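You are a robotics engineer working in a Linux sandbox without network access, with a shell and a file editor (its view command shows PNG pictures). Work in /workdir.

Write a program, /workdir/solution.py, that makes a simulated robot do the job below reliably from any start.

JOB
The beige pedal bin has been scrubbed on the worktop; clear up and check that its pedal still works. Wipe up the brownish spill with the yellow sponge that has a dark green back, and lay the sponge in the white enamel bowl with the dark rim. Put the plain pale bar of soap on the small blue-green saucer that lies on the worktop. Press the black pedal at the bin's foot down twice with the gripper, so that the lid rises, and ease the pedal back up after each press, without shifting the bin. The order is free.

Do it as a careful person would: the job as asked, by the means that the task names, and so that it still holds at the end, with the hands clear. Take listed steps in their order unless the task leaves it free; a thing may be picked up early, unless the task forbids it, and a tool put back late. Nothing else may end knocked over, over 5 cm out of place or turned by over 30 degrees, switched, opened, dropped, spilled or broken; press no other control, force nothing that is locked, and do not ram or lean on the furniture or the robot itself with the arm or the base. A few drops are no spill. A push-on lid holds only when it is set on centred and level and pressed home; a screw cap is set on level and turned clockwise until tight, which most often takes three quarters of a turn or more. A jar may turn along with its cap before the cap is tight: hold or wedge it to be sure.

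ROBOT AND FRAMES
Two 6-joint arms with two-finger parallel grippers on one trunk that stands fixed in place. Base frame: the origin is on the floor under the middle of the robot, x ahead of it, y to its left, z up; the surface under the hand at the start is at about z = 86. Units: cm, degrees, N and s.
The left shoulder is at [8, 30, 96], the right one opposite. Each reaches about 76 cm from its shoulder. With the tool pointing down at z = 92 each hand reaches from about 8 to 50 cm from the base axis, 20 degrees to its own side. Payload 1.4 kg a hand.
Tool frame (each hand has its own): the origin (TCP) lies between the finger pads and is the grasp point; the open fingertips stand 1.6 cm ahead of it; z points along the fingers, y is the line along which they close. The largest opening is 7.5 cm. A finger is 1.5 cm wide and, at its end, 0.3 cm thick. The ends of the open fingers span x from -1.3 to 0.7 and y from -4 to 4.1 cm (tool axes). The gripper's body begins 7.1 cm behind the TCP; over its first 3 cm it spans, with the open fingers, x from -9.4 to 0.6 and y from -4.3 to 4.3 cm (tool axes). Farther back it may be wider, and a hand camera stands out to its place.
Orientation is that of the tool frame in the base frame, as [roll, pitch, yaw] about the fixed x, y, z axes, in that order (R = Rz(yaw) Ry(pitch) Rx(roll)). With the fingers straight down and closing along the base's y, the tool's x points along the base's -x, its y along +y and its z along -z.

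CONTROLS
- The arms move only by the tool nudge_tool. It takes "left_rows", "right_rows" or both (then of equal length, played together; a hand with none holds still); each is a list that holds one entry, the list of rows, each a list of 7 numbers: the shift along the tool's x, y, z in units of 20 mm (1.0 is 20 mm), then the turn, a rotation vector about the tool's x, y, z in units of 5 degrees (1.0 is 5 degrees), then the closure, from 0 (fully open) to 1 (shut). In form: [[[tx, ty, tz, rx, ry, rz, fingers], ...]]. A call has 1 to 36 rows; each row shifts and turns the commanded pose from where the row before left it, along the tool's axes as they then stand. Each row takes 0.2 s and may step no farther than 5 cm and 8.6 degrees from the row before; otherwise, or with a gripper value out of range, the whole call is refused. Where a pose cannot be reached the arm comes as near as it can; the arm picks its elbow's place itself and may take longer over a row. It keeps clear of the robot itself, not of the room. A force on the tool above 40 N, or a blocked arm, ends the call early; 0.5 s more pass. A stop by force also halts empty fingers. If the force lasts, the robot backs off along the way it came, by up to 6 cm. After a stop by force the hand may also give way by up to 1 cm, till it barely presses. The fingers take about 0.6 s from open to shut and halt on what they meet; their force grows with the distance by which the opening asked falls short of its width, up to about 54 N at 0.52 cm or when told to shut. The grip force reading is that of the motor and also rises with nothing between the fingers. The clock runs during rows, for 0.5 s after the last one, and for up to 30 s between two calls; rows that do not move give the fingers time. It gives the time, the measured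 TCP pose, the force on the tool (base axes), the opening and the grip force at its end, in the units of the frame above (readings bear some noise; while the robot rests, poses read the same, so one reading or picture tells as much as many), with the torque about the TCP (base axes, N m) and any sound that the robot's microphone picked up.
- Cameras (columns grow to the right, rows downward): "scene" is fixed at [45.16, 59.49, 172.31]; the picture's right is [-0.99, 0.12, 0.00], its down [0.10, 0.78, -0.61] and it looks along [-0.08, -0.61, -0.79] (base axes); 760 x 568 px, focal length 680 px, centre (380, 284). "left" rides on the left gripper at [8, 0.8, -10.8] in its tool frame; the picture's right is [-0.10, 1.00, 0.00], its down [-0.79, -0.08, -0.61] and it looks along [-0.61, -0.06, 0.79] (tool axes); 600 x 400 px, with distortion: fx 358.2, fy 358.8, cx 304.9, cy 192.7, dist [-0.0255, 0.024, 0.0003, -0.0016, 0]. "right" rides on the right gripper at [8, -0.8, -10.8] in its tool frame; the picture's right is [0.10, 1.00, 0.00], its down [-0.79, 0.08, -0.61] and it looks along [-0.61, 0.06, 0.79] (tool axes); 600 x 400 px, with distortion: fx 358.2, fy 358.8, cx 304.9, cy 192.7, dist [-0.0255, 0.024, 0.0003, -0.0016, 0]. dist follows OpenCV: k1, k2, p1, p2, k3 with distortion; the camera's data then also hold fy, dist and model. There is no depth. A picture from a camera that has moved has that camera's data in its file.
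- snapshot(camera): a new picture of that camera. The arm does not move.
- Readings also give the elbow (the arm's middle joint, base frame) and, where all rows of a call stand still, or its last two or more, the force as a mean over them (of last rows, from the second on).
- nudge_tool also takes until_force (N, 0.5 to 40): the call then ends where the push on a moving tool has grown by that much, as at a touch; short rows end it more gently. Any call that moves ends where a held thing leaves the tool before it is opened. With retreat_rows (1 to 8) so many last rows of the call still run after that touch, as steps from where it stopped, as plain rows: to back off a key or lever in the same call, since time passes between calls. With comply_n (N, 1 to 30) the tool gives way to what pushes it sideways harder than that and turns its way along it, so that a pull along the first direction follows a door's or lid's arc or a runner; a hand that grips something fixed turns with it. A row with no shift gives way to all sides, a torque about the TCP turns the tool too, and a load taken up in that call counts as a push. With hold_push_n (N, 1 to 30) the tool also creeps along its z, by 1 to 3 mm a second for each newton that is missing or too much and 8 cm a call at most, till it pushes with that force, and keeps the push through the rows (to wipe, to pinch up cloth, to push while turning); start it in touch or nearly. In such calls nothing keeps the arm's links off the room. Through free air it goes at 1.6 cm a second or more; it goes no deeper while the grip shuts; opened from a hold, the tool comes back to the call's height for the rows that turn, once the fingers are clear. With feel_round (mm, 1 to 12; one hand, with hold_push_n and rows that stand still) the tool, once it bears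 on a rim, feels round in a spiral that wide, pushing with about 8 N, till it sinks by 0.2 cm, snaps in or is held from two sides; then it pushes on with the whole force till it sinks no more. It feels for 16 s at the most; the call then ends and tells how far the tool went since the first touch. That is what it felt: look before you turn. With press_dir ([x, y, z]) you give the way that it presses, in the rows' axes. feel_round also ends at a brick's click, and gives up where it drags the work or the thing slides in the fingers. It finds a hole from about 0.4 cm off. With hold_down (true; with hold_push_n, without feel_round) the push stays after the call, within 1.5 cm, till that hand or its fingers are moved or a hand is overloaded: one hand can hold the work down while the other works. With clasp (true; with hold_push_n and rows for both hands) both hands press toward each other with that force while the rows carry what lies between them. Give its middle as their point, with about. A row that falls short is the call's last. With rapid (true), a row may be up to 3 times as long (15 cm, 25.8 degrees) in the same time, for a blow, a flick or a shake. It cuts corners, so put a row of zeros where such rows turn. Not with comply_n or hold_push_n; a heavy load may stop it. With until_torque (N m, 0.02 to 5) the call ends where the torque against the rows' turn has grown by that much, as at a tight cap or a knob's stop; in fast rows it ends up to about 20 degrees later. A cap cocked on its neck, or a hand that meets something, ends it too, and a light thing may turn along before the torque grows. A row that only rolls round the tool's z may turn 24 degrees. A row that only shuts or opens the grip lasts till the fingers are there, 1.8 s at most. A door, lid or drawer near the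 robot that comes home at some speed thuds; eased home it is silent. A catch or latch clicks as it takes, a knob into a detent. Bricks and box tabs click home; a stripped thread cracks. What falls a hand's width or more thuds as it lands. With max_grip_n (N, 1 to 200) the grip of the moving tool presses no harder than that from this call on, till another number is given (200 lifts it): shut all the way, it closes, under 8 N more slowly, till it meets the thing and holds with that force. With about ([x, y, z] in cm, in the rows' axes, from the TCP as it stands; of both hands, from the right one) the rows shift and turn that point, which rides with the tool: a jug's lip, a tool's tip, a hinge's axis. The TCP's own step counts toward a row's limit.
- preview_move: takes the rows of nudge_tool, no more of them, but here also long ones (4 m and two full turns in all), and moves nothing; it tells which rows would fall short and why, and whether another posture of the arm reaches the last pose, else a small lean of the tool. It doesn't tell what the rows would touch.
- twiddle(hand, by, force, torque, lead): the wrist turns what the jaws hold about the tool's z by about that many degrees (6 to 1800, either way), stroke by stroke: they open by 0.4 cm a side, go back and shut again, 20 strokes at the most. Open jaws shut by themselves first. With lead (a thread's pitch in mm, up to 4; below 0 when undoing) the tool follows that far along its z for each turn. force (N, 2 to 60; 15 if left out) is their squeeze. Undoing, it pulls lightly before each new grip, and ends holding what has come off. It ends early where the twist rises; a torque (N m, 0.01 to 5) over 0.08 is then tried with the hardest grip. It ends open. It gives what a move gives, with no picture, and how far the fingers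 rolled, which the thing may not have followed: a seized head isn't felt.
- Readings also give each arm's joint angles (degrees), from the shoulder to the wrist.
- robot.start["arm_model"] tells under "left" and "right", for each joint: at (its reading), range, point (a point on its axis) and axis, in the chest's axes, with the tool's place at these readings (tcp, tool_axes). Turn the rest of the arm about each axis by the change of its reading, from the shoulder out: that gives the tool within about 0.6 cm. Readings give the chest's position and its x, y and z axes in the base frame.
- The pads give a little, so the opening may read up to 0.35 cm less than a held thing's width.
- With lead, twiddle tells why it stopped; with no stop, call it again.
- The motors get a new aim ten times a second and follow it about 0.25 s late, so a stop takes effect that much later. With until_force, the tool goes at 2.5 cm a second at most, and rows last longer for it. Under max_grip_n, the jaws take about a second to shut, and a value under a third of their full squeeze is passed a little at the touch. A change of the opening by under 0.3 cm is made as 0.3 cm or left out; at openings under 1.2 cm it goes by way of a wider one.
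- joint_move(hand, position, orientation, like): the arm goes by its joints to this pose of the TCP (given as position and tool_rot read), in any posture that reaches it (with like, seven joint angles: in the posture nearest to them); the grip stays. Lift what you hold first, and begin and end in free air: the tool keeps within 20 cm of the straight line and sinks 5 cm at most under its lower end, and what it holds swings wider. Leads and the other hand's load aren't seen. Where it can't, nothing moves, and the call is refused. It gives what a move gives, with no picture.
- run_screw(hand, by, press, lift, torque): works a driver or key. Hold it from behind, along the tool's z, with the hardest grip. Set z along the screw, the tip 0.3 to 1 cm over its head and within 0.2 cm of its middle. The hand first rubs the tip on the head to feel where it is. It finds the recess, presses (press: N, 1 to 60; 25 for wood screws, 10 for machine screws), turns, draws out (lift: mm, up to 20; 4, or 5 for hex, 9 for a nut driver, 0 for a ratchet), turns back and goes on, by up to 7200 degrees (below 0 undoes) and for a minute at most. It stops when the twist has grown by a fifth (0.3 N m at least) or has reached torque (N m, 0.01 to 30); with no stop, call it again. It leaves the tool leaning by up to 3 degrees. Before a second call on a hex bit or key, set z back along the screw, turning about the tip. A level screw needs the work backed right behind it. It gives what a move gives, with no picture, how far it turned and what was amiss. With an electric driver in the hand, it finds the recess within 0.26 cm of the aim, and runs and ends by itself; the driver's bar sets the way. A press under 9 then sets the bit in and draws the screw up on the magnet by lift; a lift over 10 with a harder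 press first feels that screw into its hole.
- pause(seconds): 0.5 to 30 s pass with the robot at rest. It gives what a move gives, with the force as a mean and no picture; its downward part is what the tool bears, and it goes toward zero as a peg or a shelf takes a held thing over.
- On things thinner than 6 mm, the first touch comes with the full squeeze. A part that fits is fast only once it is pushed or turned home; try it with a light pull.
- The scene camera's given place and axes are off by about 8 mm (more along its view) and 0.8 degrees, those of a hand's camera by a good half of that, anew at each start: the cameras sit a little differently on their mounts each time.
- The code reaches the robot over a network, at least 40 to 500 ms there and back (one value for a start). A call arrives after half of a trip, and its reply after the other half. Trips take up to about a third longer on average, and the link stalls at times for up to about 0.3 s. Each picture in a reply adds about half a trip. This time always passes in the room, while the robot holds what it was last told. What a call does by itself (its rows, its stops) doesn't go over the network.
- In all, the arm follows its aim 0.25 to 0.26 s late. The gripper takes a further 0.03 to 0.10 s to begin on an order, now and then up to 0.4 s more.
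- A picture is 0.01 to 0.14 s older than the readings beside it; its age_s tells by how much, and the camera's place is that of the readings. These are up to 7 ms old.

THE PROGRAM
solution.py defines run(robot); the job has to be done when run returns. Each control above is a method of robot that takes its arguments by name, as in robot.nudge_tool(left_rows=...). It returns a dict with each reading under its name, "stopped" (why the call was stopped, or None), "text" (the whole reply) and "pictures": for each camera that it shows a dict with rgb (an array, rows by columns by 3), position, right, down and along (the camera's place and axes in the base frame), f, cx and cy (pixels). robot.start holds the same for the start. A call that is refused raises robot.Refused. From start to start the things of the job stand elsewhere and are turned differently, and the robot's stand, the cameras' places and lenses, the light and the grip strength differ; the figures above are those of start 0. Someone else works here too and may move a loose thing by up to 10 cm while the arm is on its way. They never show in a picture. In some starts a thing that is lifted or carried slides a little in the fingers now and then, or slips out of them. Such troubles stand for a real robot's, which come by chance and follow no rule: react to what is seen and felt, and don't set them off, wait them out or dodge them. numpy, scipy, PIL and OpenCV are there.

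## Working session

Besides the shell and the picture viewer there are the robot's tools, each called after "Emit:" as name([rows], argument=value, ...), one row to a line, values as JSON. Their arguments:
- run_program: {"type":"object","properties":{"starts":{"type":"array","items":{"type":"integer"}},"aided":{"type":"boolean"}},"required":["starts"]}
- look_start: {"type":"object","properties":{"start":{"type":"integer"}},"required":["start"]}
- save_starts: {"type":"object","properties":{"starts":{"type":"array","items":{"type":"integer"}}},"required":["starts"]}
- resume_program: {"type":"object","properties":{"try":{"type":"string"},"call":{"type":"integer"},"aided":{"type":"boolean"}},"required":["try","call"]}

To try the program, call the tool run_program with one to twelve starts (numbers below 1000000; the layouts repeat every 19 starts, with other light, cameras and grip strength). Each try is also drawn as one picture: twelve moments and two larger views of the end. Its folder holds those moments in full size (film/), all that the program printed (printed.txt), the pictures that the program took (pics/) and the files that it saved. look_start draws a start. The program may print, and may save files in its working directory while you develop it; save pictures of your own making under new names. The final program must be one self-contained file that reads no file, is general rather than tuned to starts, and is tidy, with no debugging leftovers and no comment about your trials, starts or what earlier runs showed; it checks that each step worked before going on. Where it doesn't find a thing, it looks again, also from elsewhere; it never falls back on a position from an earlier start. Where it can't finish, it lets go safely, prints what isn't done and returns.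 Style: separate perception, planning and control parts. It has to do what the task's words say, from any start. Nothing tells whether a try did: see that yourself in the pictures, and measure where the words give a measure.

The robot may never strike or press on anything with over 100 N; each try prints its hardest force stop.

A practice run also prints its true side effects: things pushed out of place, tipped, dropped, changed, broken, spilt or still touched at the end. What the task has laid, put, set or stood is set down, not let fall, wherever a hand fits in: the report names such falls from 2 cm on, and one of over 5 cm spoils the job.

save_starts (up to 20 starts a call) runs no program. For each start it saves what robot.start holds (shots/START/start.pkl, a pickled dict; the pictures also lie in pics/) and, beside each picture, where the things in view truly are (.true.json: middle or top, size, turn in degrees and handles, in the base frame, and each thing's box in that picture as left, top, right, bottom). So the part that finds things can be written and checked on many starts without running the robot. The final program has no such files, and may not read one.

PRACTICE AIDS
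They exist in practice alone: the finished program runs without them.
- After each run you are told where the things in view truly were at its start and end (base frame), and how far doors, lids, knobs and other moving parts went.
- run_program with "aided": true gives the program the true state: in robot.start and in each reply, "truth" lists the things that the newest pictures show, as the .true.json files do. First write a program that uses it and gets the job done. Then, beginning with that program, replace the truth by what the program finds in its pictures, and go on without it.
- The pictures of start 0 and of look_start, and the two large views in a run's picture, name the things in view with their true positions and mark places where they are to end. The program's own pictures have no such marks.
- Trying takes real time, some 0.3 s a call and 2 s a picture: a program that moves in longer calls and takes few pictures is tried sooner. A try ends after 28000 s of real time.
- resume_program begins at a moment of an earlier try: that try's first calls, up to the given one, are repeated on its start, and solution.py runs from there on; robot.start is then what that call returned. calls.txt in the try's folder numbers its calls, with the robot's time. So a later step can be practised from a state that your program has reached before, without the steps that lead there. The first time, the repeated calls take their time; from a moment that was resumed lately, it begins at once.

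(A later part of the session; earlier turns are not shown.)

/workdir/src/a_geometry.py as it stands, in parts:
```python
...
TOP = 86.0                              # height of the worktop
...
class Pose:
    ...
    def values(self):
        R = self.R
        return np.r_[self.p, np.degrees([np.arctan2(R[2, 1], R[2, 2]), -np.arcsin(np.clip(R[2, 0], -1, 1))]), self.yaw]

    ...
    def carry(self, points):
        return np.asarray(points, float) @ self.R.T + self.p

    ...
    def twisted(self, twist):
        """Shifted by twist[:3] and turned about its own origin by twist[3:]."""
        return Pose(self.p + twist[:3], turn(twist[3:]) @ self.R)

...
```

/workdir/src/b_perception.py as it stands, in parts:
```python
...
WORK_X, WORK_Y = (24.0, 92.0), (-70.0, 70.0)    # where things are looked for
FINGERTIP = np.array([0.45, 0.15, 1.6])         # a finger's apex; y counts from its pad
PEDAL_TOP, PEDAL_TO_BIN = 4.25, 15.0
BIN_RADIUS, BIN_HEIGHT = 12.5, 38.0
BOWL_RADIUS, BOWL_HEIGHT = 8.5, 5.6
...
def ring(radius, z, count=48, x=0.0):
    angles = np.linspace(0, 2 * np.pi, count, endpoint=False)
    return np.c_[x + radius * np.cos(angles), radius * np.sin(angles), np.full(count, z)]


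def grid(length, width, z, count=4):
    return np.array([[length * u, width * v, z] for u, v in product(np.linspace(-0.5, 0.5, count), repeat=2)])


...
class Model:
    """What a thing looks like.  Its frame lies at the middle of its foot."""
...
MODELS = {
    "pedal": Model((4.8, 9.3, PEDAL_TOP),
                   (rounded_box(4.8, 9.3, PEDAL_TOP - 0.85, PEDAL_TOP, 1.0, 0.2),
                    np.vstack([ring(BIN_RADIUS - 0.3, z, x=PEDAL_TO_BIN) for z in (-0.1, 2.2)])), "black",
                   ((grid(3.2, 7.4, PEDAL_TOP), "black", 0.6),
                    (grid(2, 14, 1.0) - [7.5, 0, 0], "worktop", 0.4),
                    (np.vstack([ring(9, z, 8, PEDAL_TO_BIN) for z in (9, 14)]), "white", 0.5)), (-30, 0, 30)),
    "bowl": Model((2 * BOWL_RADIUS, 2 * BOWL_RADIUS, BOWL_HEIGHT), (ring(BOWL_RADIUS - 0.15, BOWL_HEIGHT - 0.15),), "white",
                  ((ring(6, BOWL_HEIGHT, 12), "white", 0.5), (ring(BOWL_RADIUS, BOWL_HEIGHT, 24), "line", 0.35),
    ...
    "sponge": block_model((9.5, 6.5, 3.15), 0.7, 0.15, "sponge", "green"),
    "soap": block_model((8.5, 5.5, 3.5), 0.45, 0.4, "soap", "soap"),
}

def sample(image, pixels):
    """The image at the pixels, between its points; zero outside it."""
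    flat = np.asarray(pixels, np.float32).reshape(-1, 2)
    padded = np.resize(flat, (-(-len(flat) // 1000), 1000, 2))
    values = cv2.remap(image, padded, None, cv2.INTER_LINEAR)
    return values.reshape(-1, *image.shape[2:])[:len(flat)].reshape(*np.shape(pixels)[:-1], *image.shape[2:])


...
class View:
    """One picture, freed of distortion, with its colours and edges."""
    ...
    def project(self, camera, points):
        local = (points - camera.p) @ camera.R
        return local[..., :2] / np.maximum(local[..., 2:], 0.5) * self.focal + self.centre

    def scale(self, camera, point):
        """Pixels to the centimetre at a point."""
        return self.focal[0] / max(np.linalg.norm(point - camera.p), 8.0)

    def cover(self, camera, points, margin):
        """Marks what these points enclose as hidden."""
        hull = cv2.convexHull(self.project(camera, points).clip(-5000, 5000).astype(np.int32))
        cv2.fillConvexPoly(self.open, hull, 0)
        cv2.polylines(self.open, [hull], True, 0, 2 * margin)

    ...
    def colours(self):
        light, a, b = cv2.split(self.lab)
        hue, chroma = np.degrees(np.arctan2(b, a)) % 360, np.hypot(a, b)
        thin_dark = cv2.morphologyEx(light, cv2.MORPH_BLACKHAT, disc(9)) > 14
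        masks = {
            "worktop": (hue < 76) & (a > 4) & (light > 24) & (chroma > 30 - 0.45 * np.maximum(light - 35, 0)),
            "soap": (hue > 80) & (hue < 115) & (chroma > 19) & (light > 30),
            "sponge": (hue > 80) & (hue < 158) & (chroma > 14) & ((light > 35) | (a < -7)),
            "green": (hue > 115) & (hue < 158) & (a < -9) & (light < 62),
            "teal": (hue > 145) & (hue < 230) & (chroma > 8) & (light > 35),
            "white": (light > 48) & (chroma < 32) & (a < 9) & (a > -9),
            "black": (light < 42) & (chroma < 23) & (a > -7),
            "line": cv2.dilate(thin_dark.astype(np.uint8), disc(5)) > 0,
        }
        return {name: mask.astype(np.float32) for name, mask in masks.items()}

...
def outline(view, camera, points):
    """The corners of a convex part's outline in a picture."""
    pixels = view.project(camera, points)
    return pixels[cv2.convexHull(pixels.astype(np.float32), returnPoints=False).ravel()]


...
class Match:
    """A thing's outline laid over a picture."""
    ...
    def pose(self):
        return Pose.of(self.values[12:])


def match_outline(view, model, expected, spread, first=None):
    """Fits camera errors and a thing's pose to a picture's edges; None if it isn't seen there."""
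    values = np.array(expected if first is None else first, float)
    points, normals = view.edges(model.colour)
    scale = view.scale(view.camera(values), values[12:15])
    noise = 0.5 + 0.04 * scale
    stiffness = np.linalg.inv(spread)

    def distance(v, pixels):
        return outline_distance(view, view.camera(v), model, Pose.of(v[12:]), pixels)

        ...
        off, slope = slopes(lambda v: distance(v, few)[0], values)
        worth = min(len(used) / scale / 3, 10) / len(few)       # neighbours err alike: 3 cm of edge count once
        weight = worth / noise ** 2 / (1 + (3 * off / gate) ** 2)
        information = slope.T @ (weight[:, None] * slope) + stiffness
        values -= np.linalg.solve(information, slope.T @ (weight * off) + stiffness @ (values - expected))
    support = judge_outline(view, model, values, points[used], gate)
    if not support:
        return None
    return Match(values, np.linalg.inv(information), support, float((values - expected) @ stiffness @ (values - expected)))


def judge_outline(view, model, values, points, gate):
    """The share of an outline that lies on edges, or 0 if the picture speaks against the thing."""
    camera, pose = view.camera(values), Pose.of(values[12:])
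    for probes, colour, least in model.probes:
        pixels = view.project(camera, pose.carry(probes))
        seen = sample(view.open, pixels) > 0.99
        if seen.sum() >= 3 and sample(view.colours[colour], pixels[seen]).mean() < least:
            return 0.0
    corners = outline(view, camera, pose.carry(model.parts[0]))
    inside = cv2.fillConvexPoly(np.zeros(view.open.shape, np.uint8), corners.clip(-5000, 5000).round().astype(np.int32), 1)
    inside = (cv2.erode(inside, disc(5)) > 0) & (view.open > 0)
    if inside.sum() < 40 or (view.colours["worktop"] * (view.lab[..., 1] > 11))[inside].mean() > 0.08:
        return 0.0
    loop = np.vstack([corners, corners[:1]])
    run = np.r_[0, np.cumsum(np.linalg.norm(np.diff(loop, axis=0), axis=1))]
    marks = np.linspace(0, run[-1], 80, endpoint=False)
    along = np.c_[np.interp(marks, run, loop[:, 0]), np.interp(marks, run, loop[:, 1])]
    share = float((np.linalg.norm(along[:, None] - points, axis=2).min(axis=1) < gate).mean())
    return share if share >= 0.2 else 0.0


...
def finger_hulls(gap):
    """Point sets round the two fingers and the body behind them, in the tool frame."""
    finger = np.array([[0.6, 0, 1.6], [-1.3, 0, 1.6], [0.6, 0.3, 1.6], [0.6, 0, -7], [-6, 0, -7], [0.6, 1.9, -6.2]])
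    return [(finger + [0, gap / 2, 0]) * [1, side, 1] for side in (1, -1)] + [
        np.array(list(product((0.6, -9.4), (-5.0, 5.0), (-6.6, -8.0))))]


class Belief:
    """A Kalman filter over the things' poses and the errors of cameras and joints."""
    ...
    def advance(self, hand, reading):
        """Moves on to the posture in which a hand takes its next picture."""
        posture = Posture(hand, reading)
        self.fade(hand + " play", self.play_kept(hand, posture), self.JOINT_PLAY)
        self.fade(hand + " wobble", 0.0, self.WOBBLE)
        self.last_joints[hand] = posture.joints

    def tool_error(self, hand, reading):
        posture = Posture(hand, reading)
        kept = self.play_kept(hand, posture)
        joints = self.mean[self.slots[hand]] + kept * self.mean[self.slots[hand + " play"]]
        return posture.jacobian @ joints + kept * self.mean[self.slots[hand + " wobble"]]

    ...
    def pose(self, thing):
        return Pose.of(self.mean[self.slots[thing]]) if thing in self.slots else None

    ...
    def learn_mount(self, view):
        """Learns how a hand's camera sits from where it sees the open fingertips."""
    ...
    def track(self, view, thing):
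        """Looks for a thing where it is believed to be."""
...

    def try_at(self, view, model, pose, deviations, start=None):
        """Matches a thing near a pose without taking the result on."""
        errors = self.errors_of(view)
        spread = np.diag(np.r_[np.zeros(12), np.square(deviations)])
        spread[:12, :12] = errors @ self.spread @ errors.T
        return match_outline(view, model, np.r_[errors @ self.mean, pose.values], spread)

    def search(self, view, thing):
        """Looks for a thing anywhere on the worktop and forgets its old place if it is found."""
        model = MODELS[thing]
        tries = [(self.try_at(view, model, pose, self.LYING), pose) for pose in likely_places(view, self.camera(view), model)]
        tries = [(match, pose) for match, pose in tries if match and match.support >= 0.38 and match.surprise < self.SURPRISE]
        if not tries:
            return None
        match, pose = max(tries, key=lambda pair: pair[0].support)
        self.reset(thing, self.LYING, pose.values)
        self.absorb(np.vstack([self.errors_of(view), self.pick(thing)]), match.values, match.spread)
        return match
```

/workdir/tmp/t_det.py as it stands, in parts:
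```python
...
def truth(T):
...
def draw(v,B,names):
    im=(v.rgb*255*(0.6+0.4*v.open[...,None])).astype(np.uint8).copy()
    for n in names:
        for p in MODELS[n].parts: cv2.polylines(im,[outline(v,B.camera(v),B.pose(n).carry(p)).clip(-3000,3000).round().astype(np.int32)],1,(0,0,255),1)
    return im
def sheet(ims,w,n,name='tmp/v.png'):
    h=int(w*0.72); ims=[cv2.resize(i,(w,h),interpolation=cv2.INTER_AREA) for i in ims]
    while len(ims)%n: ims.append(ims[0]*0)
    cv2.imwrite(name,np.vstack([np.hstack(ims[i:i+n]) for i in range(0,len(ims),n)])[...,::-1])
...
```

```bash
cd /workdir; python3 - <<'E'
s=open('/workdir/src/b_perception.py').read()
s=s.replace("""        masks = {
            "worktop": (hue < 76) & (a > 4) & (light > 24) & (chroma > 30 - 0.45 * np.maximum(light - 35, 0)),
            "soap": (hue > 80) & (hue < 115) & (chroma > 19) & (light > 30),
            "sponge": (hue > 80) & (hue < 158) & (chroma > 14) & ((light > 35) | (a < -7)),
""","""        redness = a - np.interp(b, [18, 40, 52], [4.0, 8.0, 1.0])      # glare and lamp glow pale the worktop
        masks = {
            "worktop": (redness > 0) & (light > 24) & (chroma > 30 - 0.45 * np.maximum(light - 35, 0)),
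            "soap": (redness < -1.5) & (hue < 115) & (chroma > 19) & (light > 30),
            "sponge": (redness < -1.5) & (hue < 158) & (chroma > 14) & ((light > 35) | (a < -7)),
""")
s=s.replace("""    return Match(values, np.linalg.inv(information), support, float((values - expected) @ stiffness @ (values - expected)))
""","""    return Match(values, np.linalg.inv(information), support, float((values - expected) @ stiffness @ (values - expected)))


def spills_over(view, model, match):
    \"\"\"Whether the thing's colour goes on beyond much of the matched outline.\"\"\"
    camera = view.camera(match.values)
    along = outline_marks(outline(view, camera, match.pose.carry(model.parts[0])))
    outward = along - along.mean(axis=0)
    beyond = along + outward / np.linalg.norm(outward, axis=1, keepdims=True) * (3 + 0.4 * view.scale(camera, match.pose.p))
    return model.colour in ("soap", "sponge", "teal") and sample(view.colours[model.colour] * view.open, beyond).mean() > 0.25


def outline_marks(corners, count=80):
    loop = np.vstack([corners, corners[:1]])
    run = np.r_[0, np.cumsum(np.linalg.norm(np.diff(loop, axis=0), axis=1))]
    marks = np.linspace(0, run[-1], count, endpoint=False)
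    return np.c_[np.interp(marks, run, loop[:, 0]), np.interp(marks, run, loop[:, 1])]
""")
s=s.replace("""    loop = np.vstack([corners, corners[:1]])
    run = np.r_[0, np.cumsum(np.linalg.norm(np.diff(loop, axis=0), axis=1))]
    marks = np.linspace(0, run[-1], 80, endpoint=False)
    along = np.c_[np.interp(marks, run, loop[:, 0]), np.interp(marks, run, loop[:, 1])]
    share = float((np.linalg.norm(along[:, None] - points""","""    share = float((np.linalg.norm(outline_marks(corners)[:, None] - points""")
s=s.replace("""        tries = [(match, pose) for match, pose in tries if match and match.support >= 0.38 and match.surprise < self.SURPRISE]
""","""        tries = [(match, pose) for match, pose in tries if match and match.support >= 0.36
                 and match.surprise < self.SURPRISE and not spills_over(view, model, match)]
""")
# order: most reliable first
i=s.index('    "pedal": Model('); j=s.index('    "bowl": Model('); ped=s[i:j]; s=s[:i]+s[j:]
s=s.replace('''0.45, 0.4, "soap", "soap"),\n''','''0.45, 0.4, "soap", "soap"),\n'''+ped)
s=s.replace("np.array([0.45, 0.15, 1.6]) ","np.array([0.55, 0.15, 1.55])")
open('/workdir/src/b_perception.py','w').write(s)
E
export OMP_NUM_THREADS=1; python3 tmp/t_det.py | cut -c1-86
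cat > tmp/t_hand.py <<'E'
import sys; exec(open('tmp/t_det.py').read().split("if __name__")[0])
ims=[]
for run in sys.argv[1:]:
    d=pickle.load(open(run+'/log.pkl','rb')); T=truth(d['T']); B=Belief(); v=View('scene',d['log'][-1]['pic'])
    print(run,[n for n in MODELS if B.search(v,n)])
    for e in d['log'][:-1]:
        h=e['hand']; rd=Pose(e['p'],e['R']); v=View(h,e['pic'],rd,7.5); B.advance(h,rd); ok=B.learn_mount(v)
        for P in finger_hulls(7.5): v.cover(v.mount.twisted(B.mean[B.slots[h+' mount']]),P,5)
        M={n:(B.track(v,n) if n in B.slots else B.search(v,n)) for n in MODELS}
        print(h[0],e['tag'].ljust(8),'T' if ok else '-',B.tool_error(h,rd).round(1),' '.join(f'{n[:3]} {m.support:.1f} {m.surprise:.0f}' for n,m in M.items() if m))
        ims.append(draw(v,B,[n for n in M if M[n]]))
    print('  map err',{n:(B.pose(n).p-T[n].p)[:2].round(1).tolist() for n in MODELS if n in B.slots})
sheet(ims[:16],390,4)
E
python3 tmp/t_hand.py runs/003_start10 runs/003_start12 runs/003_start0 | awk 'NR<19 || /map|runs/'
```

```text
 0 bow 0.95 0.7 sau 0.51 0.1 spo 1.00 0.4  +2 soa 0.71 0.2  +1 ped 0.72 0.4  +1 TT [ 0
 1 bow 1.00 0.4 sau 1.00 0.1 spo 0.95 0.4  -1 soa 1.00 0.2  -1 ped 0.61 0.5  -1 TT [-2
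 2 bow 0.93 0.2 sau 0.69 0.2 spo 0.95 0.3  +0 soa 1.00 0.0  +0 ped 0.55 0.0  +0 TT [-0
 3 bow 0.81 0.4 sau 0.81 0.0 spo 0.91 0.0  +0 soa 1.00 0.1  +0 ped 0.60 0.1  +0 T- [-0
 4 bow 1.00 0.2 sau 0.68 0.2 spo 0.93 0.2  +2 soa 0.69 0.0  +0 ped --           TT [-1
 5 bow 0.97 0.5 sau 0.64 0.2 spo --           soa 0.60 0.2  -0 ped 0.53 0.3  -0 TT [-1
 6 bow 0.93 0.2 sau 0.80 0.4 spo 0.71 0.3  +1 soa 1.00 0.2  +0 ped --           TT [-1
 7 bow 0.84 0.2 sau 0.78 0.0 spo --           soa 0.39 0.0  -1 ped 0.69 0.6  +1 TT [ 1
 8 bow 0.95 0.1 sau 0.99 0.1 spo 0.99 0.3  +0 soa 1.00 0.0  -1 ped 0.64 0.2  -1 TT [-1
 9 bow 0.97 0.5 sau 0.93 0.2 spo 1.00 0.3  +1 soa 0.64 0.2  +1 ped --           TT [0.
10 bow 0.94 0.3 sau 0.74 0.3 spo 0.96 0.2  +1 soa 1.00 0.2  +1 ped --           TT [-0
11 bow 0.93 0.6 sau 0.78 0.3 spo 0.49 0.3  -1 soa 1.00 0.3  -0 ped 0.68 0.6  -1 T- [-0
12 bow 1.00 0.4 sau 1.00 0.2 spo 1.00 0.3  -1 soa 1.00 0.2  -0 ped 0.71 0.5  +0 TT [-1
13 bow 0.79 0.3 sau 0.97 0.1 spo 1.00 0.1  -0 soa 1.00 0.1  -1 ped --           TT [-0
14 bow 1.00 0.1 sau 0.56 0.4 spo 0.69 0.2  -0 soa 0.64 0.2  -0 ped --           TT [-0
15 bow 0.88 0.4 sau 0.46 0.1 spo 0.60 0.5  -5 soa 0.45 0.0  +0 ped 0.55 0.3  +0 TT [0.
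16 bow 0.96 0.2 sau 0.74 0.1 spo 0.79 0.2  +0 soa 1.00 0.2  -0 ped 0.59 0.5  +1 TT [-0
17 bow 0.90 0.3 sau 1.00 0.2 spo 1.00 0.2  +0 soa 1.00 0.2  +1 ped --           TT [-1
18 bow 0.84 0.3 sau 1.00 0.1 spo 0.82 0.1  -3 soa 0.62 0.4  -0 ped --           TT [-3
19 bow 0.95 0.3 sau 0.96 0.1 spo 0.80 0.0  +1 soa 0.81 0.3  +0 ped 0.36 17.9  +0TT [-0
20 bow 0.61 0.2 sau 0.95 0.0 spo 0.95 0.2  +0 soa 1.00 0.2  +0 ped 0.66 0.3  +1 TT [ 0
21 bow 0.81 0.3 sau 0.71 0.2 spo 0.70 0.1  +1 soa 1.00 0.1  -1 ped --           TT [-0
22 bow 0.70 0.5 sau 0.75 0.0 spo 0.91 0.0  +0 soa 1.00 0.1  +1 ped 0.57 0.1  +0 T- [-1
23 bow 0.85 0.1 sau 0.80 0.2 spo --           soa 1.00 0.1  +1 ped --           TT [-3
24 bow 0.91 0.3 sau 0.68 0.2 spo --           soa 0.65 0.3  -0 ped 0.61 0.3  -1 TT [-1
25 bow 1.00 0.1 sau 0.72 0.0 spo 0.49 0.2  -0 soa 1.00 0.1  -1 ped 0.41 8.7  -4 TT [-0
26 bow 0.99 0.5 sau 0.78 0.3 spo --           soa 0.64 0.3  +1 ped 0.66 0.6  +2 TT [-1
27 bow 0.97 0.1 sau 0.84 0.1 spo 0.99 0.1  +1 soa 1.00 0.0  +0 ped 0.76 0.0  -0 TT [-1
28 bow 0.96 0.4 sau 0.97 0.1 spo 1.00 0.3  +2 soa 0.69 0.2  +1 ped --           TT [-0
29 bow 0.82 0.2 sau 0.85 0.0 spo 0.64 0.0  +2 soa --           ped 0.68 0.7  +3 TT [-0
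30 bow 1.00 0.3 sau 0.84 0.3 spo 0.79 0.3  +0 soa 0.90 0.1  +1 ped 0.72 0.2  +0 T- [-0
31 bow 1.00 0.3 sau 1.00 0.2 spo 1.00 0.1  -0 soa 1.00 0.0  -0 ped 0.50 0.2  +1 TT [-1
32 bow 0.75 0.4 sau 0.89 0.3 spo 1.00 0.6  +1 soa 1.00 0.3  +1 ped --           TT [-1
33 bow 0.99 0.1 sau 0.99 0.2 spo 0.82 0.0  +1 soa --           ped --           TT [-0
34 bow 0.94 0.6 sau 0.99 0.4 spo 0.99 0.5  +1 soa 0.80 0.3  +1 ped 0.47 0.3  +1 TT [-1
35 bow 1.00 0.6 sau 0.90 0.0 spo 0.99 0.5  +1 soa 1.00 0.3  +1 ped 0.66 0.6  +1 TT [-1
36 bow 0.91 0.0 sau 0.99 0.1 spo 0.90 0.2  -1 soa 1.00 0.0  -1 ped 0.61 0.1  +0 TT [-2
37 bow 0.86 0.6 sau 1.00 0.0 spo 0.90 0.5  -0 soa 0.44 0.3  +1 ped 0.40 12.8  +0TT [0.
38 bow 0.96 0.1 sau 0.90 0.2 spo 1.00 0.2  +0 soa 0.53 0.1  -1 ped 0.62 0.3  -0 TT [0.
[-0.02  0.02  0.01 -0.   -0.01 -0.02] [0.34 0.26 0.37 0.11 0.11 0.1 ]
runs/003_start10 ['bowl', 'saucer', 'sponge', 'soap', 'pedal']
r survey   T [-0.2 -0.9 -0.2 -2.5  0.7 -2.9] spo 0.5 4
r survey2  - [ 0.  -1.1 -0.2 -3.2  0.1 -3.2] spo 0.8 1 soa 0.7 1
r 0,5,10   T [-0.7 -0.6  0.  -2.5  1.5 -3.5] spo 1.0 4
r 0,0,6    T [-0.8 -0.3  0.1 -2.5  1.6 -3.7] spo 1.0 1
r 25,3,10  T [-1.2 -0.6 -0.4 -1.1  3.  -4.6] bow 0.6 3 sau 0.3 0 spo 0.7 0
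r 25,3,6   T [-1.2 -0.6 -0.4 -0.9  2.8 -4.6] bow 0.3 0 spo 1.0 0
r 50,6,10  - [-1.1 -0.6 -1.   1.2  2.7 -4.6] bow 0.3 0 sau 0.3 0 spo 0.5 1
r 50,6,6   T [-1.1 -0.6 -1.   1.2  2.6 -4.5] bow 0.3 0 sau 0.2 0 spo 0.9 0
l survey   T [-0.8  0.1  0.1 -0.4  1.9 -2.8] soa 1.0 3
l survey2  T [-0.9  0.2  0.2  0.4  1.6 -3. ] spo 0.4 0 soa 0.6 1
l 0,5,10   T [-0.9  0.3 -0.   0.8  1.6 -3. ] soa 1.0 0
l 0,0,6    T [-1.   0.2 -0.   0.6  1.8 -3.1] soa 0.8 1
l 25,3,10  T [-1.1  0.6 -0.4  2.3  2.9 -3.1] bow 0.3 1 sau 0.4 0 soa 0.6 1
l 25,3,6   T [-1.1  0.6 -0.4  2.4  2.8 -3.2] sau 0.5 0 soa 0.8 0
l 50,6,10  T [-0.8  0.7 -0.7  4.4  2.9 -2.7] bow 0.4 1 sau 0.4 0 soa 0.6 0
l 50,6,6   - [-0.8  0.7 -0.7  4.4  2.7 -2.8] bow 0.4 0 sau 0.3 0
  map err {'bowl': [-0.9, -0.2], 'saucer': [-1.0, -0.3], 'sponge': [-1.1, -0.2], 'soap': [-1.0, -0.2], 'pedal': [-0.8, -0.2]}
runs/003_start12 ['bowl', 'saucer', 'sponge', 'soap', 'pedal']
  map err {'bowl': [-0.3, 0.7], 'saucer': [-0.6, 0.7], 'sponge': [-0.3, 0.4], 'soap': [-0.7, 0.5], 'pedal': [-0.9, 0.5]}
runs/003_start0 ['bowl', 'saucer', 'sponge', 'soap', 'pedal']
  map err {'bowl': [0.4, -0.3], 'saucer': [0.3, -0.3], 'sponge': [0.4, -0.3], 'soap': [0.4, -0.3], 'pedal': [0.4, -0.3]}
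```

View /workdir/tmp/v.png

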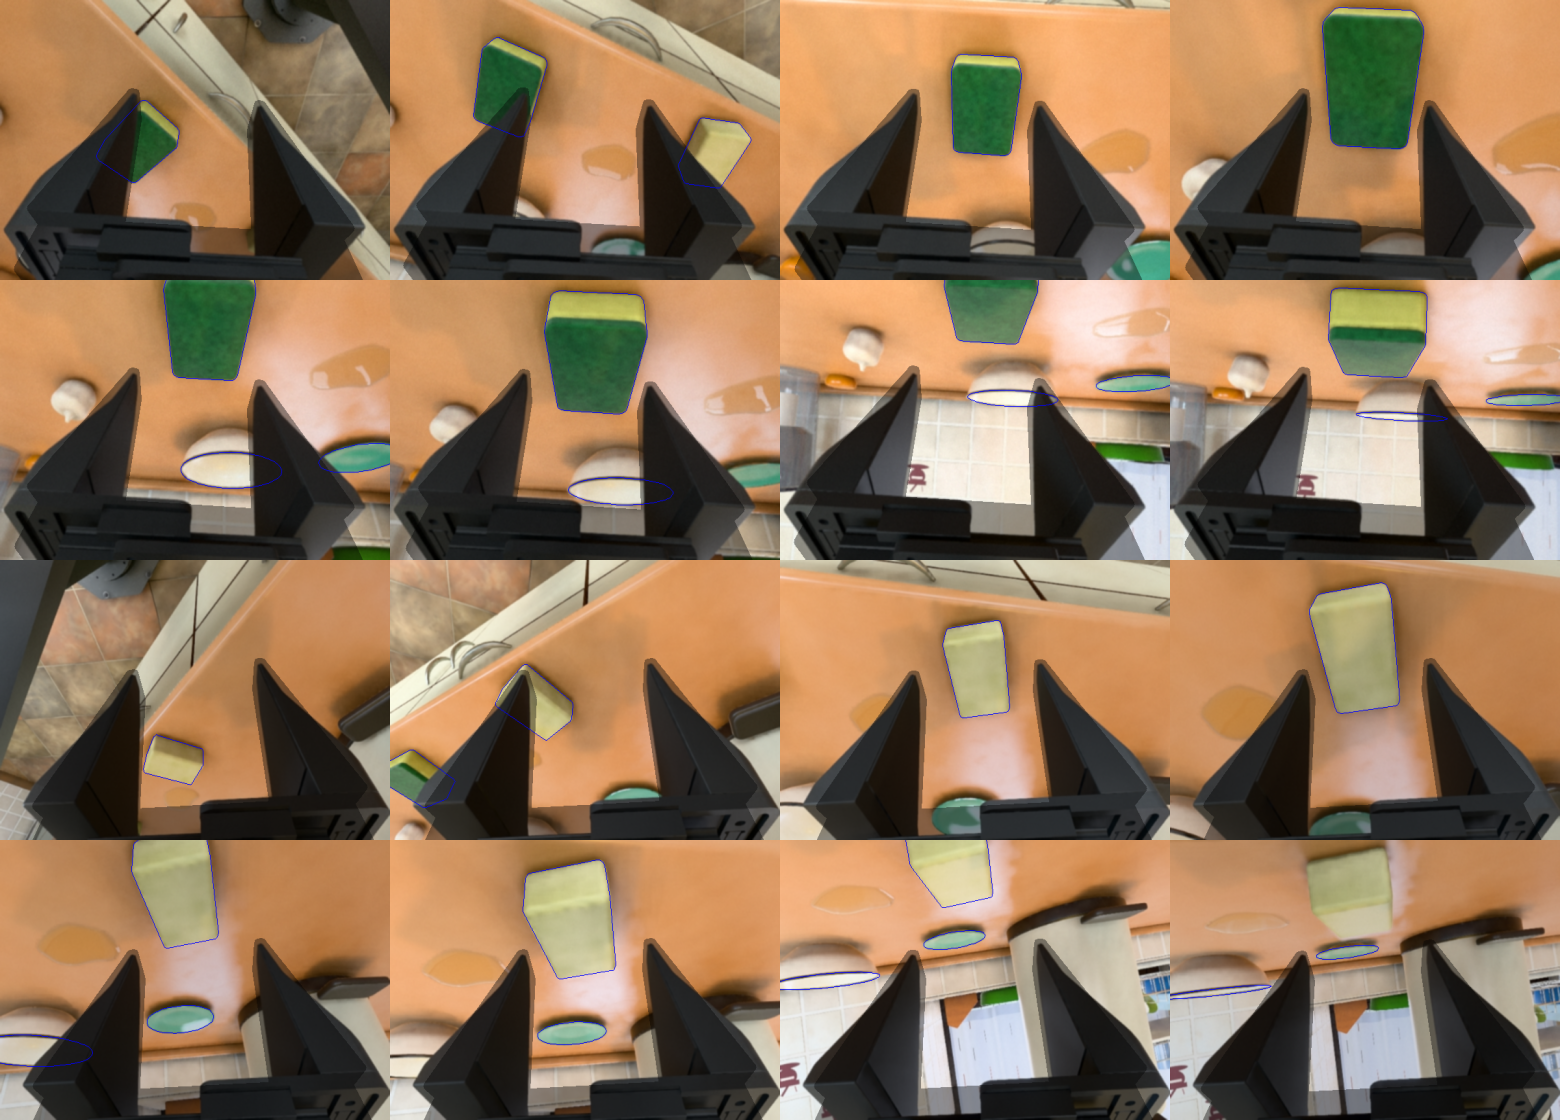

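```bash
cd /workdir; cat > tmp/t_sp.py <<'E'
import sys; exec(open('tmp/t_det.py').read().split("if __name__")[0])
rows=[[],[],[],[]]
V=[]
for i in (14,20,29,33,21):
    d=pickle.load(open(f'shots/{i}/start.pkl','rb')); T=truth(json.load(open(f'shots/{i%19}/pics/000_scene.true.json'))['things'])
    V.append((View('scene',d['pictures']['scene']),T))
d=pickle.load(open('runs/003_start10/log.pkl','rb'))
for k in (1,12):
    e=d['log'][k]; V.append((View(e['hand'],e['pic'],Pose(e['p'],e['R'])),truth(d['T'])))
for v,T in V:
    c=T['pedal'].p+[-5,-37,0]; X,Y=np.meshgrid(np.arange(-11,11,.1),np.arange(-11,11,.1),indexing='ij')
    im=sample(v.rgb,v.project(v.camera(np.zeros(12)),np.stack([c[0]-X,c[1]-Y,X*0+86],-1)))
    rows[0].append(im*255); lg=np.log(im+.02)
    for r,F,g in ((1,lg[...,2]-lg[...,0],350),(2,lg[...,1]-lg[...,0],1200),(3,lg[...,0],700)):
        rows[r].append(np.dstack([128+g*(F-np.median(F))]*3))
cv2.imwrite('tmp/v.png',np.vstack([np.hstack(r) for r in rows]).clip(0,255).astype(np.uint8)[...,::-1])
E
python3 tmp/t_sp.py
```

```text
(no output)
```

View /workdir/tmp/v.png

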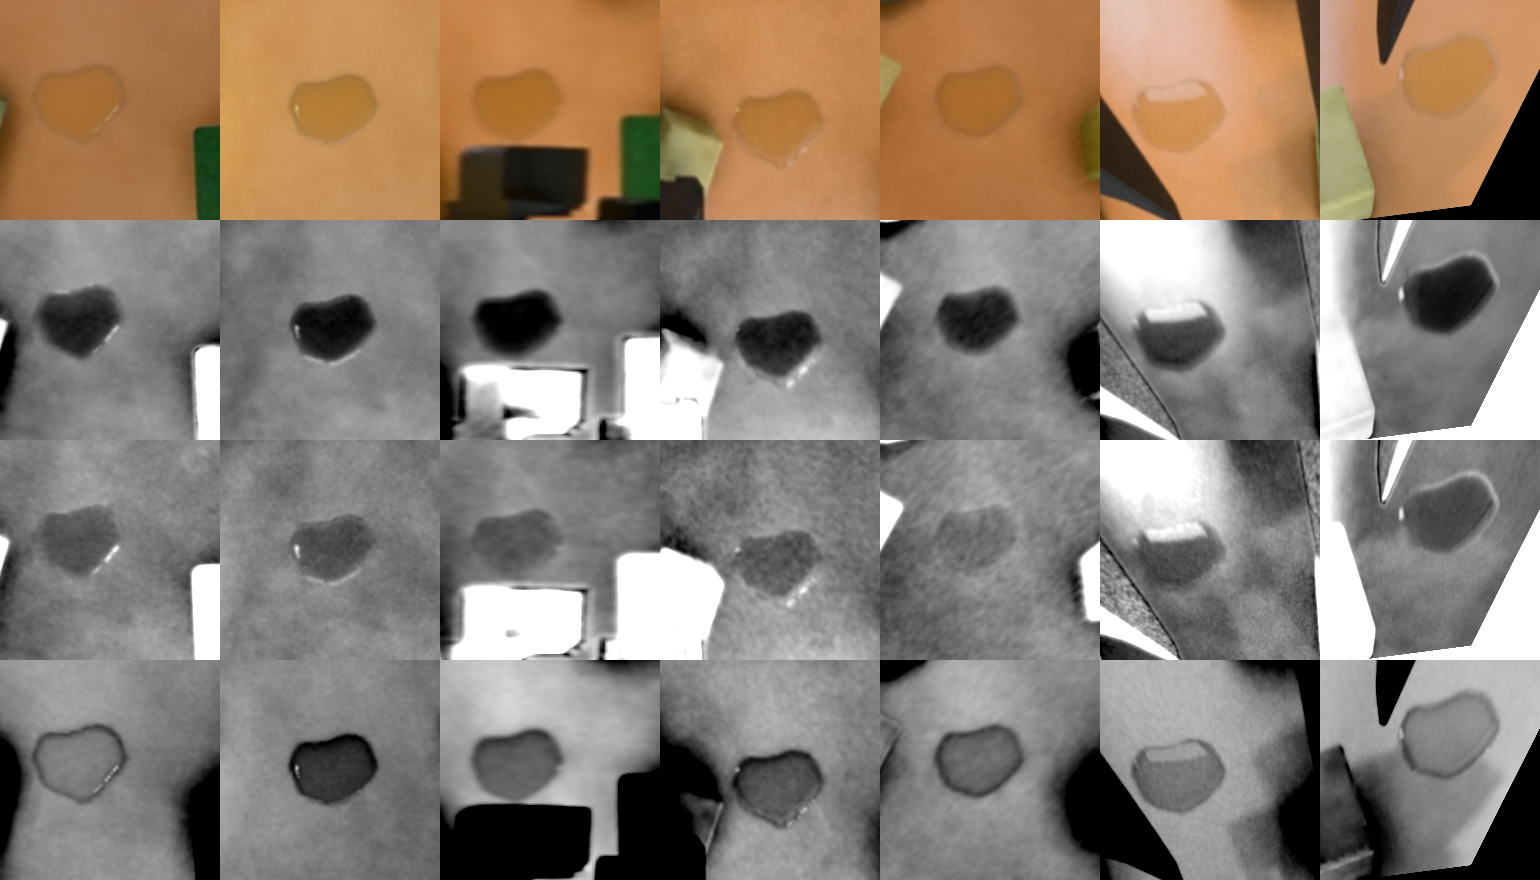

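```bash
cd /workdir; python3 - <<'E'
s=open('/workdir/src/b_perception.py').read()
s=s.replace('''"soap": (redness < -1.5) & (hue < 115) & (chroma > 19) & (light > 30),''','''"soap": (redness < -1.5) & (hue < 120) & (chroma > np.where(a < -2, 12, 19)) & (light > 30),''')
s=s.replace("def try_at(self, view, model, pose, deviations, start=None):","def try_at(self, view, model, pose, deviations):")
s=s.replace("def match_outline(view, model, expected, spread, first=None):","def match_outline(view, model, expected, spread):").replace("np.array(expected if first is None else first, float)","np.array(expected, float)")
s+='''CELL = 0.25
PLAN = np.stack(np.meshgrid(np.arange(*WORK_X, CELL), np.arange(*WORK_Y, CELL), [TOP], indexing="ij"), axis=-1)[:, :, 0]


def cells_of(points):
    """Row and column of points in the plan of the worktop."""
    return tuple(np.round((np.asarray(points)[..., k] - PLAN[0, 0, k]) / CELL).astype(int).clip(0, PLAN.shape[k] - 1) for k in (0, 1))


def solid_of(thing):
    """Point sets that enclose all of a thing."""
    extra = {"bowl": [np.vstack([ring(BOWL_RADIUS, BOWL_HEIGHT), ring(7.5, 2.8), ring(4.5, 0)])],
             "pedal": [np.vstack([ring(BIN_RADIUS + 0.5, z, x=PEDAL_TO_BIN) for z in (0, BIN_HEIGHT)]),
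                       np.vstack([grid(6, 11, z) for z in (BIN_HEIGHT - 6, BIN_HEIGHT - 2)])]}
    return list(MODELS[thing].parts) + extra.get(thing, [])


class TopView:
    """A picture laid flat on the worktop, without what the robot and the known things hide."""

    def __init__(self, view, camera, things):
        for thing, pose in things.items():
            for part in solid_of(thing):
                points = pose.carry(part)
                if ((points - camera.p) @ camera.R[:, 2]).max() > 0:
                    view.cover(camera, points, int(1 + 0.5 * view.scale(camera, pose.p)))
        pixels, rays = view.project(camera, PLAN), PLAN - camera.p
        steep = -rays[..., 2] > 0.3 * np.linalg.norm(rays, axis=2)
        self.seen = (sample(view.open, pixels) > 0.99) & steep & (rays @ camera.R[:, 2] > 1)
        self.bare = self.seen & (sample(view.colours["worktop"], pixels) > 0.5)
        self.tone = np.log(sample(view.rgb, pixels) + 0.02)

    def clutter(self):
        """Cells of small things that stand free on the worktop."""
        labels, count = ndimage.label(self.seen & ~self.bare)
        areas = np.bincount(labels.ravel()) * CELL ** 2
        return ((areas > 6) & (areas < 130))[labels] & (labels > 0)

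    def above_ground(self, values):
        """Values less their median over the worktop round about."""
        valid = ndimage.binary_erosion(self.bare, iterations=2)
        if not valid.any():
            return np.zeros(values.shape)
        weight = cv2.GaussianBlur(valid.astype(np.float32), (0, 0), 5 / CELL) + 1e-6
        filled = np.where(valid, values, cv2.GaussianBlur(values * valid, (0, 0), 5 / CELL) / weight)
        ground = ndimage.median_filter(filled[::4, ::4], 17)
        return np.where(valid, cv2.GaussianBlur(filled, (0, 0), 1) - cv2.resize(ground, values.shape[::-1]), 0)

    def stains(self, least_area):
        """Sharp-edged patches that lack blue and are no shadows: (strength, points), strongest first."""
        tint = self.above_ground(self.tone[..., 2] - self.tone[..., 0])
        shade = self.above_ground(self.tone[..., 0])
        labels, count = ndimage.label(ndimage.binary_opening((tint < -0.09) & (shade > -0.2), iterations=2))
        found = []
        for label in np.flatnonzero(np.bincount(labels.ravel())[1:] * CELL ** 2 >= least_area) + 1:
            patch = ndimage.binary_fill_holes(labels == label)
            area = patch.sum() * CELL ** 2
            inward = ndimage.binary_erosion(patch, iterations=1) & ~ndimage.binary_erosion(patch, iterations=4)
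            outward = ndimage.binary_dilation(patch, iterations=4) & ~ndimage.binary_dilation(patch, iterations=1)
            step = np.median(tint[outward]) - np.median(tint[inward])
            if area < 200 and step > 0.1 and self.bare[outward].mean() > 0.6 and np.median(shade[outward]) > -0.08:
                found.append((step * np.sqrt(area), PLAN[ndimage.binary_dilation(patch, iterations=2)]))
        return sorted(found, key=lambda stain: -stain[0])


'''
open('/workdir/src/b_perception.py','w').write(s)
E
cat > tmp/t_sp2.py <<'E'
import sys; exec(open('tmp/t_det.py').read().split("if __name__")[0])
def rep(tv,T):
    c=T['pedal'].p+[-5,-37,0]
    cl=tv.clutter(); lb,n=ndimage.label(cl)
    return ' '.join(f'[{s:.1f} {len(p)*CELL**2:.0f}cm2 {(p.mean(0)-c)[:2].round()}]' for s,p in tv.stains(10)[:3])+' clutter '+str([(PLAN[lb==k].mean(0)-T['pedal'].p)[:2].round().astype(int).tolist() for k in range(1,n+1) if PLAN[lb==k][:,0].min()>T['pedal'].p[0]-19])
for i in range(39):
    d=pickle.load(open(f'shots/{i}/start.pkl','rb')); T=truth(json.load(open(f'shots/{i%19}/pics/000_scene.true.json'))['things'])
    B=Belief(); v=View('scene',d['pictures']['scene']); M=[n for n in MODELS if B.search(v,n)]
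    t=time.time(); o=rep(TopView(v,B.camera(v),{n:B.pose(n) for n in M}),T); print(i,o,end=' | ' if i%2==0 else '\n')
print(time.time()-t)
E
export OMP_NUM_THREADS=1; python3 tmp/t_sp2.py
```

```text
0 [4.4 66cm2 [ 35. -55.]] [1.2 49cm2 [ 1. -0.]] [0.8 27cm2 [ 42. -15.]] clutter [[25, -98], [41, -70]] | 1 [1.6 54cm2 [-2. -1.]] [1.2 131cm2 [37.  9.]] [0.7 24cm2 [ 38. -15.]] clutter [[19, -100]]
2 [3.3 112cm2 [ 32. -53.]] [1.6 47cm2 [-0.  1.]] [0.9 31cm2 [40. -2.]] clutter [[25, -40]] | 3 [2.2 42cm2 [ 30. -50.]] [0.9 39cm2 [-1.  0.]] [0.5 24cm2 [-13. -15.]] clutter []
4 [1.5 50cm2 [-1. -0.]] [1.2 33cm2 [ 3. 42.]] [1.2 34cm2 [36. 47.]] clutter [[22, -98], [35, 6]] | 5 [3.1 96cm2 [ 30. -52.]] [1.3 45cm2 [-2.  0.]] [0.7 36cm2 [-14. -18.]] clutter [[20, -94]]
6 [1.2 49cm2 [-1.  0.]] [1.1 50cm2 [12. 26.]] [1.1 79cm2 [39. 13.]] clutter [[31, -93]] | 7 [2.0 129cm2 [40. 16.]] [0.8 35cm2 [ 1. -1.]] [0.6 44cm2 [ 6. 29.]] clutter [[2, 35]]
8 [1.6 53cm2 [-1. -2.]] [1.0 57cm2 [ 40. -15.]] [0.9 77cm2 [39. 10.]] clutter [[-1, -72], [21, -61], [28, -11]] | 9 [3.2 86cm2 [ 33. -53.]] [1.4 48cm2 [0. 0.]] [0.8 37cm2 [ 41. -13.]] clutter [[1, -74], [24, -97]]
10 [1.3 49cm2 [ 0. -1.]] [1.1 66cm2 [40. -9.]] [0.9 24cm2 [38. 46.]] clutter [[1, -72], [24, -98], [36, 6]] | 11 [3.3 27cm2 [ 31. -51.]] [1.4 55cm2 [-1.  0.]] [1.0 78cm2 [39. 22.]] clutter [[-1, -69], [17, -61], [27, -8], [34, -88], [36, 2]]
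12 [4.9 24cm2 [ 30. -55.]] [1.5 52cm2 [-1. -1.]] [0.7 47cm2 [39. -8.]] clutter [[20, -99]] | 13 [1.4 130cm2 [39. 21.]] [1.4 49cm2 [-1.  1.]] [0.9 48cm2 [ 40. -11.]] clutter [[0, -69]]
14 [2.0 151cm2 [40.  3.]] [1.3 49cm2 [-0.  1.]] [0.6 51cm2 [ 7. 29.]] clutter [[1, -67], [16, -64], [25, -30], [33, -70]] | 15 [2.9 103cm2 [ 33. -52.]] [0.9 68cm2 [40. 58.]] [0.5 28cm2 [ 2. 29.]] clutter [[2, -72], [20, -47], [39, 7], [41, -85]]
16 [2.0 217cm2 [40.  3.]] [1.1 46cm2 [-0. -1.]] [0.5 29cm2 [-0. 13.]] clutter [[-3, 36], [-1, -3], [0, -70], [21, -64], [27, -7], [37, 3]] | 17 [1.4 49cm2 [-1. -3.]] [0.9 42cm2 [39. 17.]] [0.7 33cm2 [37. 30.]] clutter [[28, -98], [35, -2]]
18 [1.5 51cm2 [-4.  0.]] [1.4 78cm2 [34. 53.]] [1.1 71cm2 [36. -9.]] clutter [[19, -98], [33, 7]] | 19 [4.8 66cm2 [ 32. -51.]] [1.4 53cm2 [-1.  3.]] [0.6 34cm2 [-3. -3.]] clutter [[16, -22], [18, -45], [23, -96], [36, -94]]
20 [1.7 113cm2 [ 13. -33.]] [1.7 51cm2 [ 0. -1.]] [0.6 29cm2 [ 6. 20.]] clutter [] | 21 [3.4 88cm2 [ 33. -52.]] [1.4 48cm2 [-0.  2.]] [0.9 55cm2 [-12. -16.]] clutter [[20, -42], [36, -92]]
22 [1.1 51cm2 [37. 48.]] [0.9 33cm2 [ 29. -50.]] [0.8 31cm2 [-2. -1.]] clutter [[36, 5]] | 23 [4.4 35cm2 [ 30. -51.]] [1.5 50cm2 [-3. -0.]] [0.8 63cm2 [ 37. -14.]] clutter [[10, -48]]
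24 [3.3 70cm2 [ 30. -53.]] [1.0 42cm2 [-2. -0.]] [0.8 44cm2 [37. 44.]] clutter [[36, 1]] | 25 [1.7 174cm2 [40.  5.]] [1.7 56cm2 [-1. -1.]] [1.0 22cm2 [41. 51.]] clutter [[-7, 21], [-9, -14], [-6, 10], [26, -34]]
26 [1.9 163cm2 [40.  7.]] [1.0 42cm2 [-1. -1.]] [0.7 32cm2 [ 40. -35.]] clutter [[0, -69], [21, -55], [36, 2]] | 27 [1.4 51cm2 [-1. -1.]] [1.4 163cm2 [39.  6.]] [0.7 23cm2 [41. 49.]] clutter [[3, 50], [36, 3]]
28 [1.3 47cm2 [-0.  1.]] [0.8 43cm2 [ 40. -11.]] [0.6 18cm2 [12. 25.]] clutter [[24, -97]] | 29 [1.6 47cm2 [ 0. -1.]] clutter [[0, -69], [17, -54]]
30 [2.0 185cm2 [40.  8.]] [1.3 50cm2 [-0.  0.]] [0.7 33cm2 [ 41. -32.]] clutter [[0, -69], [37, 6]] | 31 [1.5 52cm2 [-2. -2.]] [1.0 111cm2 [38.  8.]] [0.8 44cm2 [ 11. -25.]] clutter [[21, -97], [40, -20]]
32 [1.2 46cm2 [-2. -1.]] [0.5 28cm2 [39. 21.]] clutter [[0, -71], [16, -54]] | 33 [7.0 55cm2 [ 32. -55.]] [1.5 49cm2 [-0. -0.]] [0.9 32cm2 [ 40. -14.]] clutter [[-1, -71], [20, -53], [30, -88]]
34 [1.5 53cm2 [-1.  1.]] [1.0 98cm2 [39. -2.]] [0.6 21cm2 [-4. 20.]] clutter [[0, -71]] | 35 [1.2 48cm2 [-1. -2.]] [0.9 55cm2 [ 40. -12.]] [0.8 26cm2 [39. 30.]] clutter [[0, -71], [19, -65], [35, 3]]
36 [2.1 23cm2 [ 29. -51.]] [1.5 50cm2 [-3. -1.]] [1.1 112cm2 [37. 16.]] clutter [[-2, -70], [13, -65], [24, -8], [35, 2]] | 37 [1.2 48cm2 [1. 2.]] clutter [[25, 12], [25, -96]]
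38 [5.9 64cm2 [ 33. -54.]] [1.3 51cm2 [0. 2.]] [0.6 24cm2 [ 41. -15.]] clutter [[20, -48], [23, -97], [37, -94], [41, -77]] | 0.14131474494934082
```

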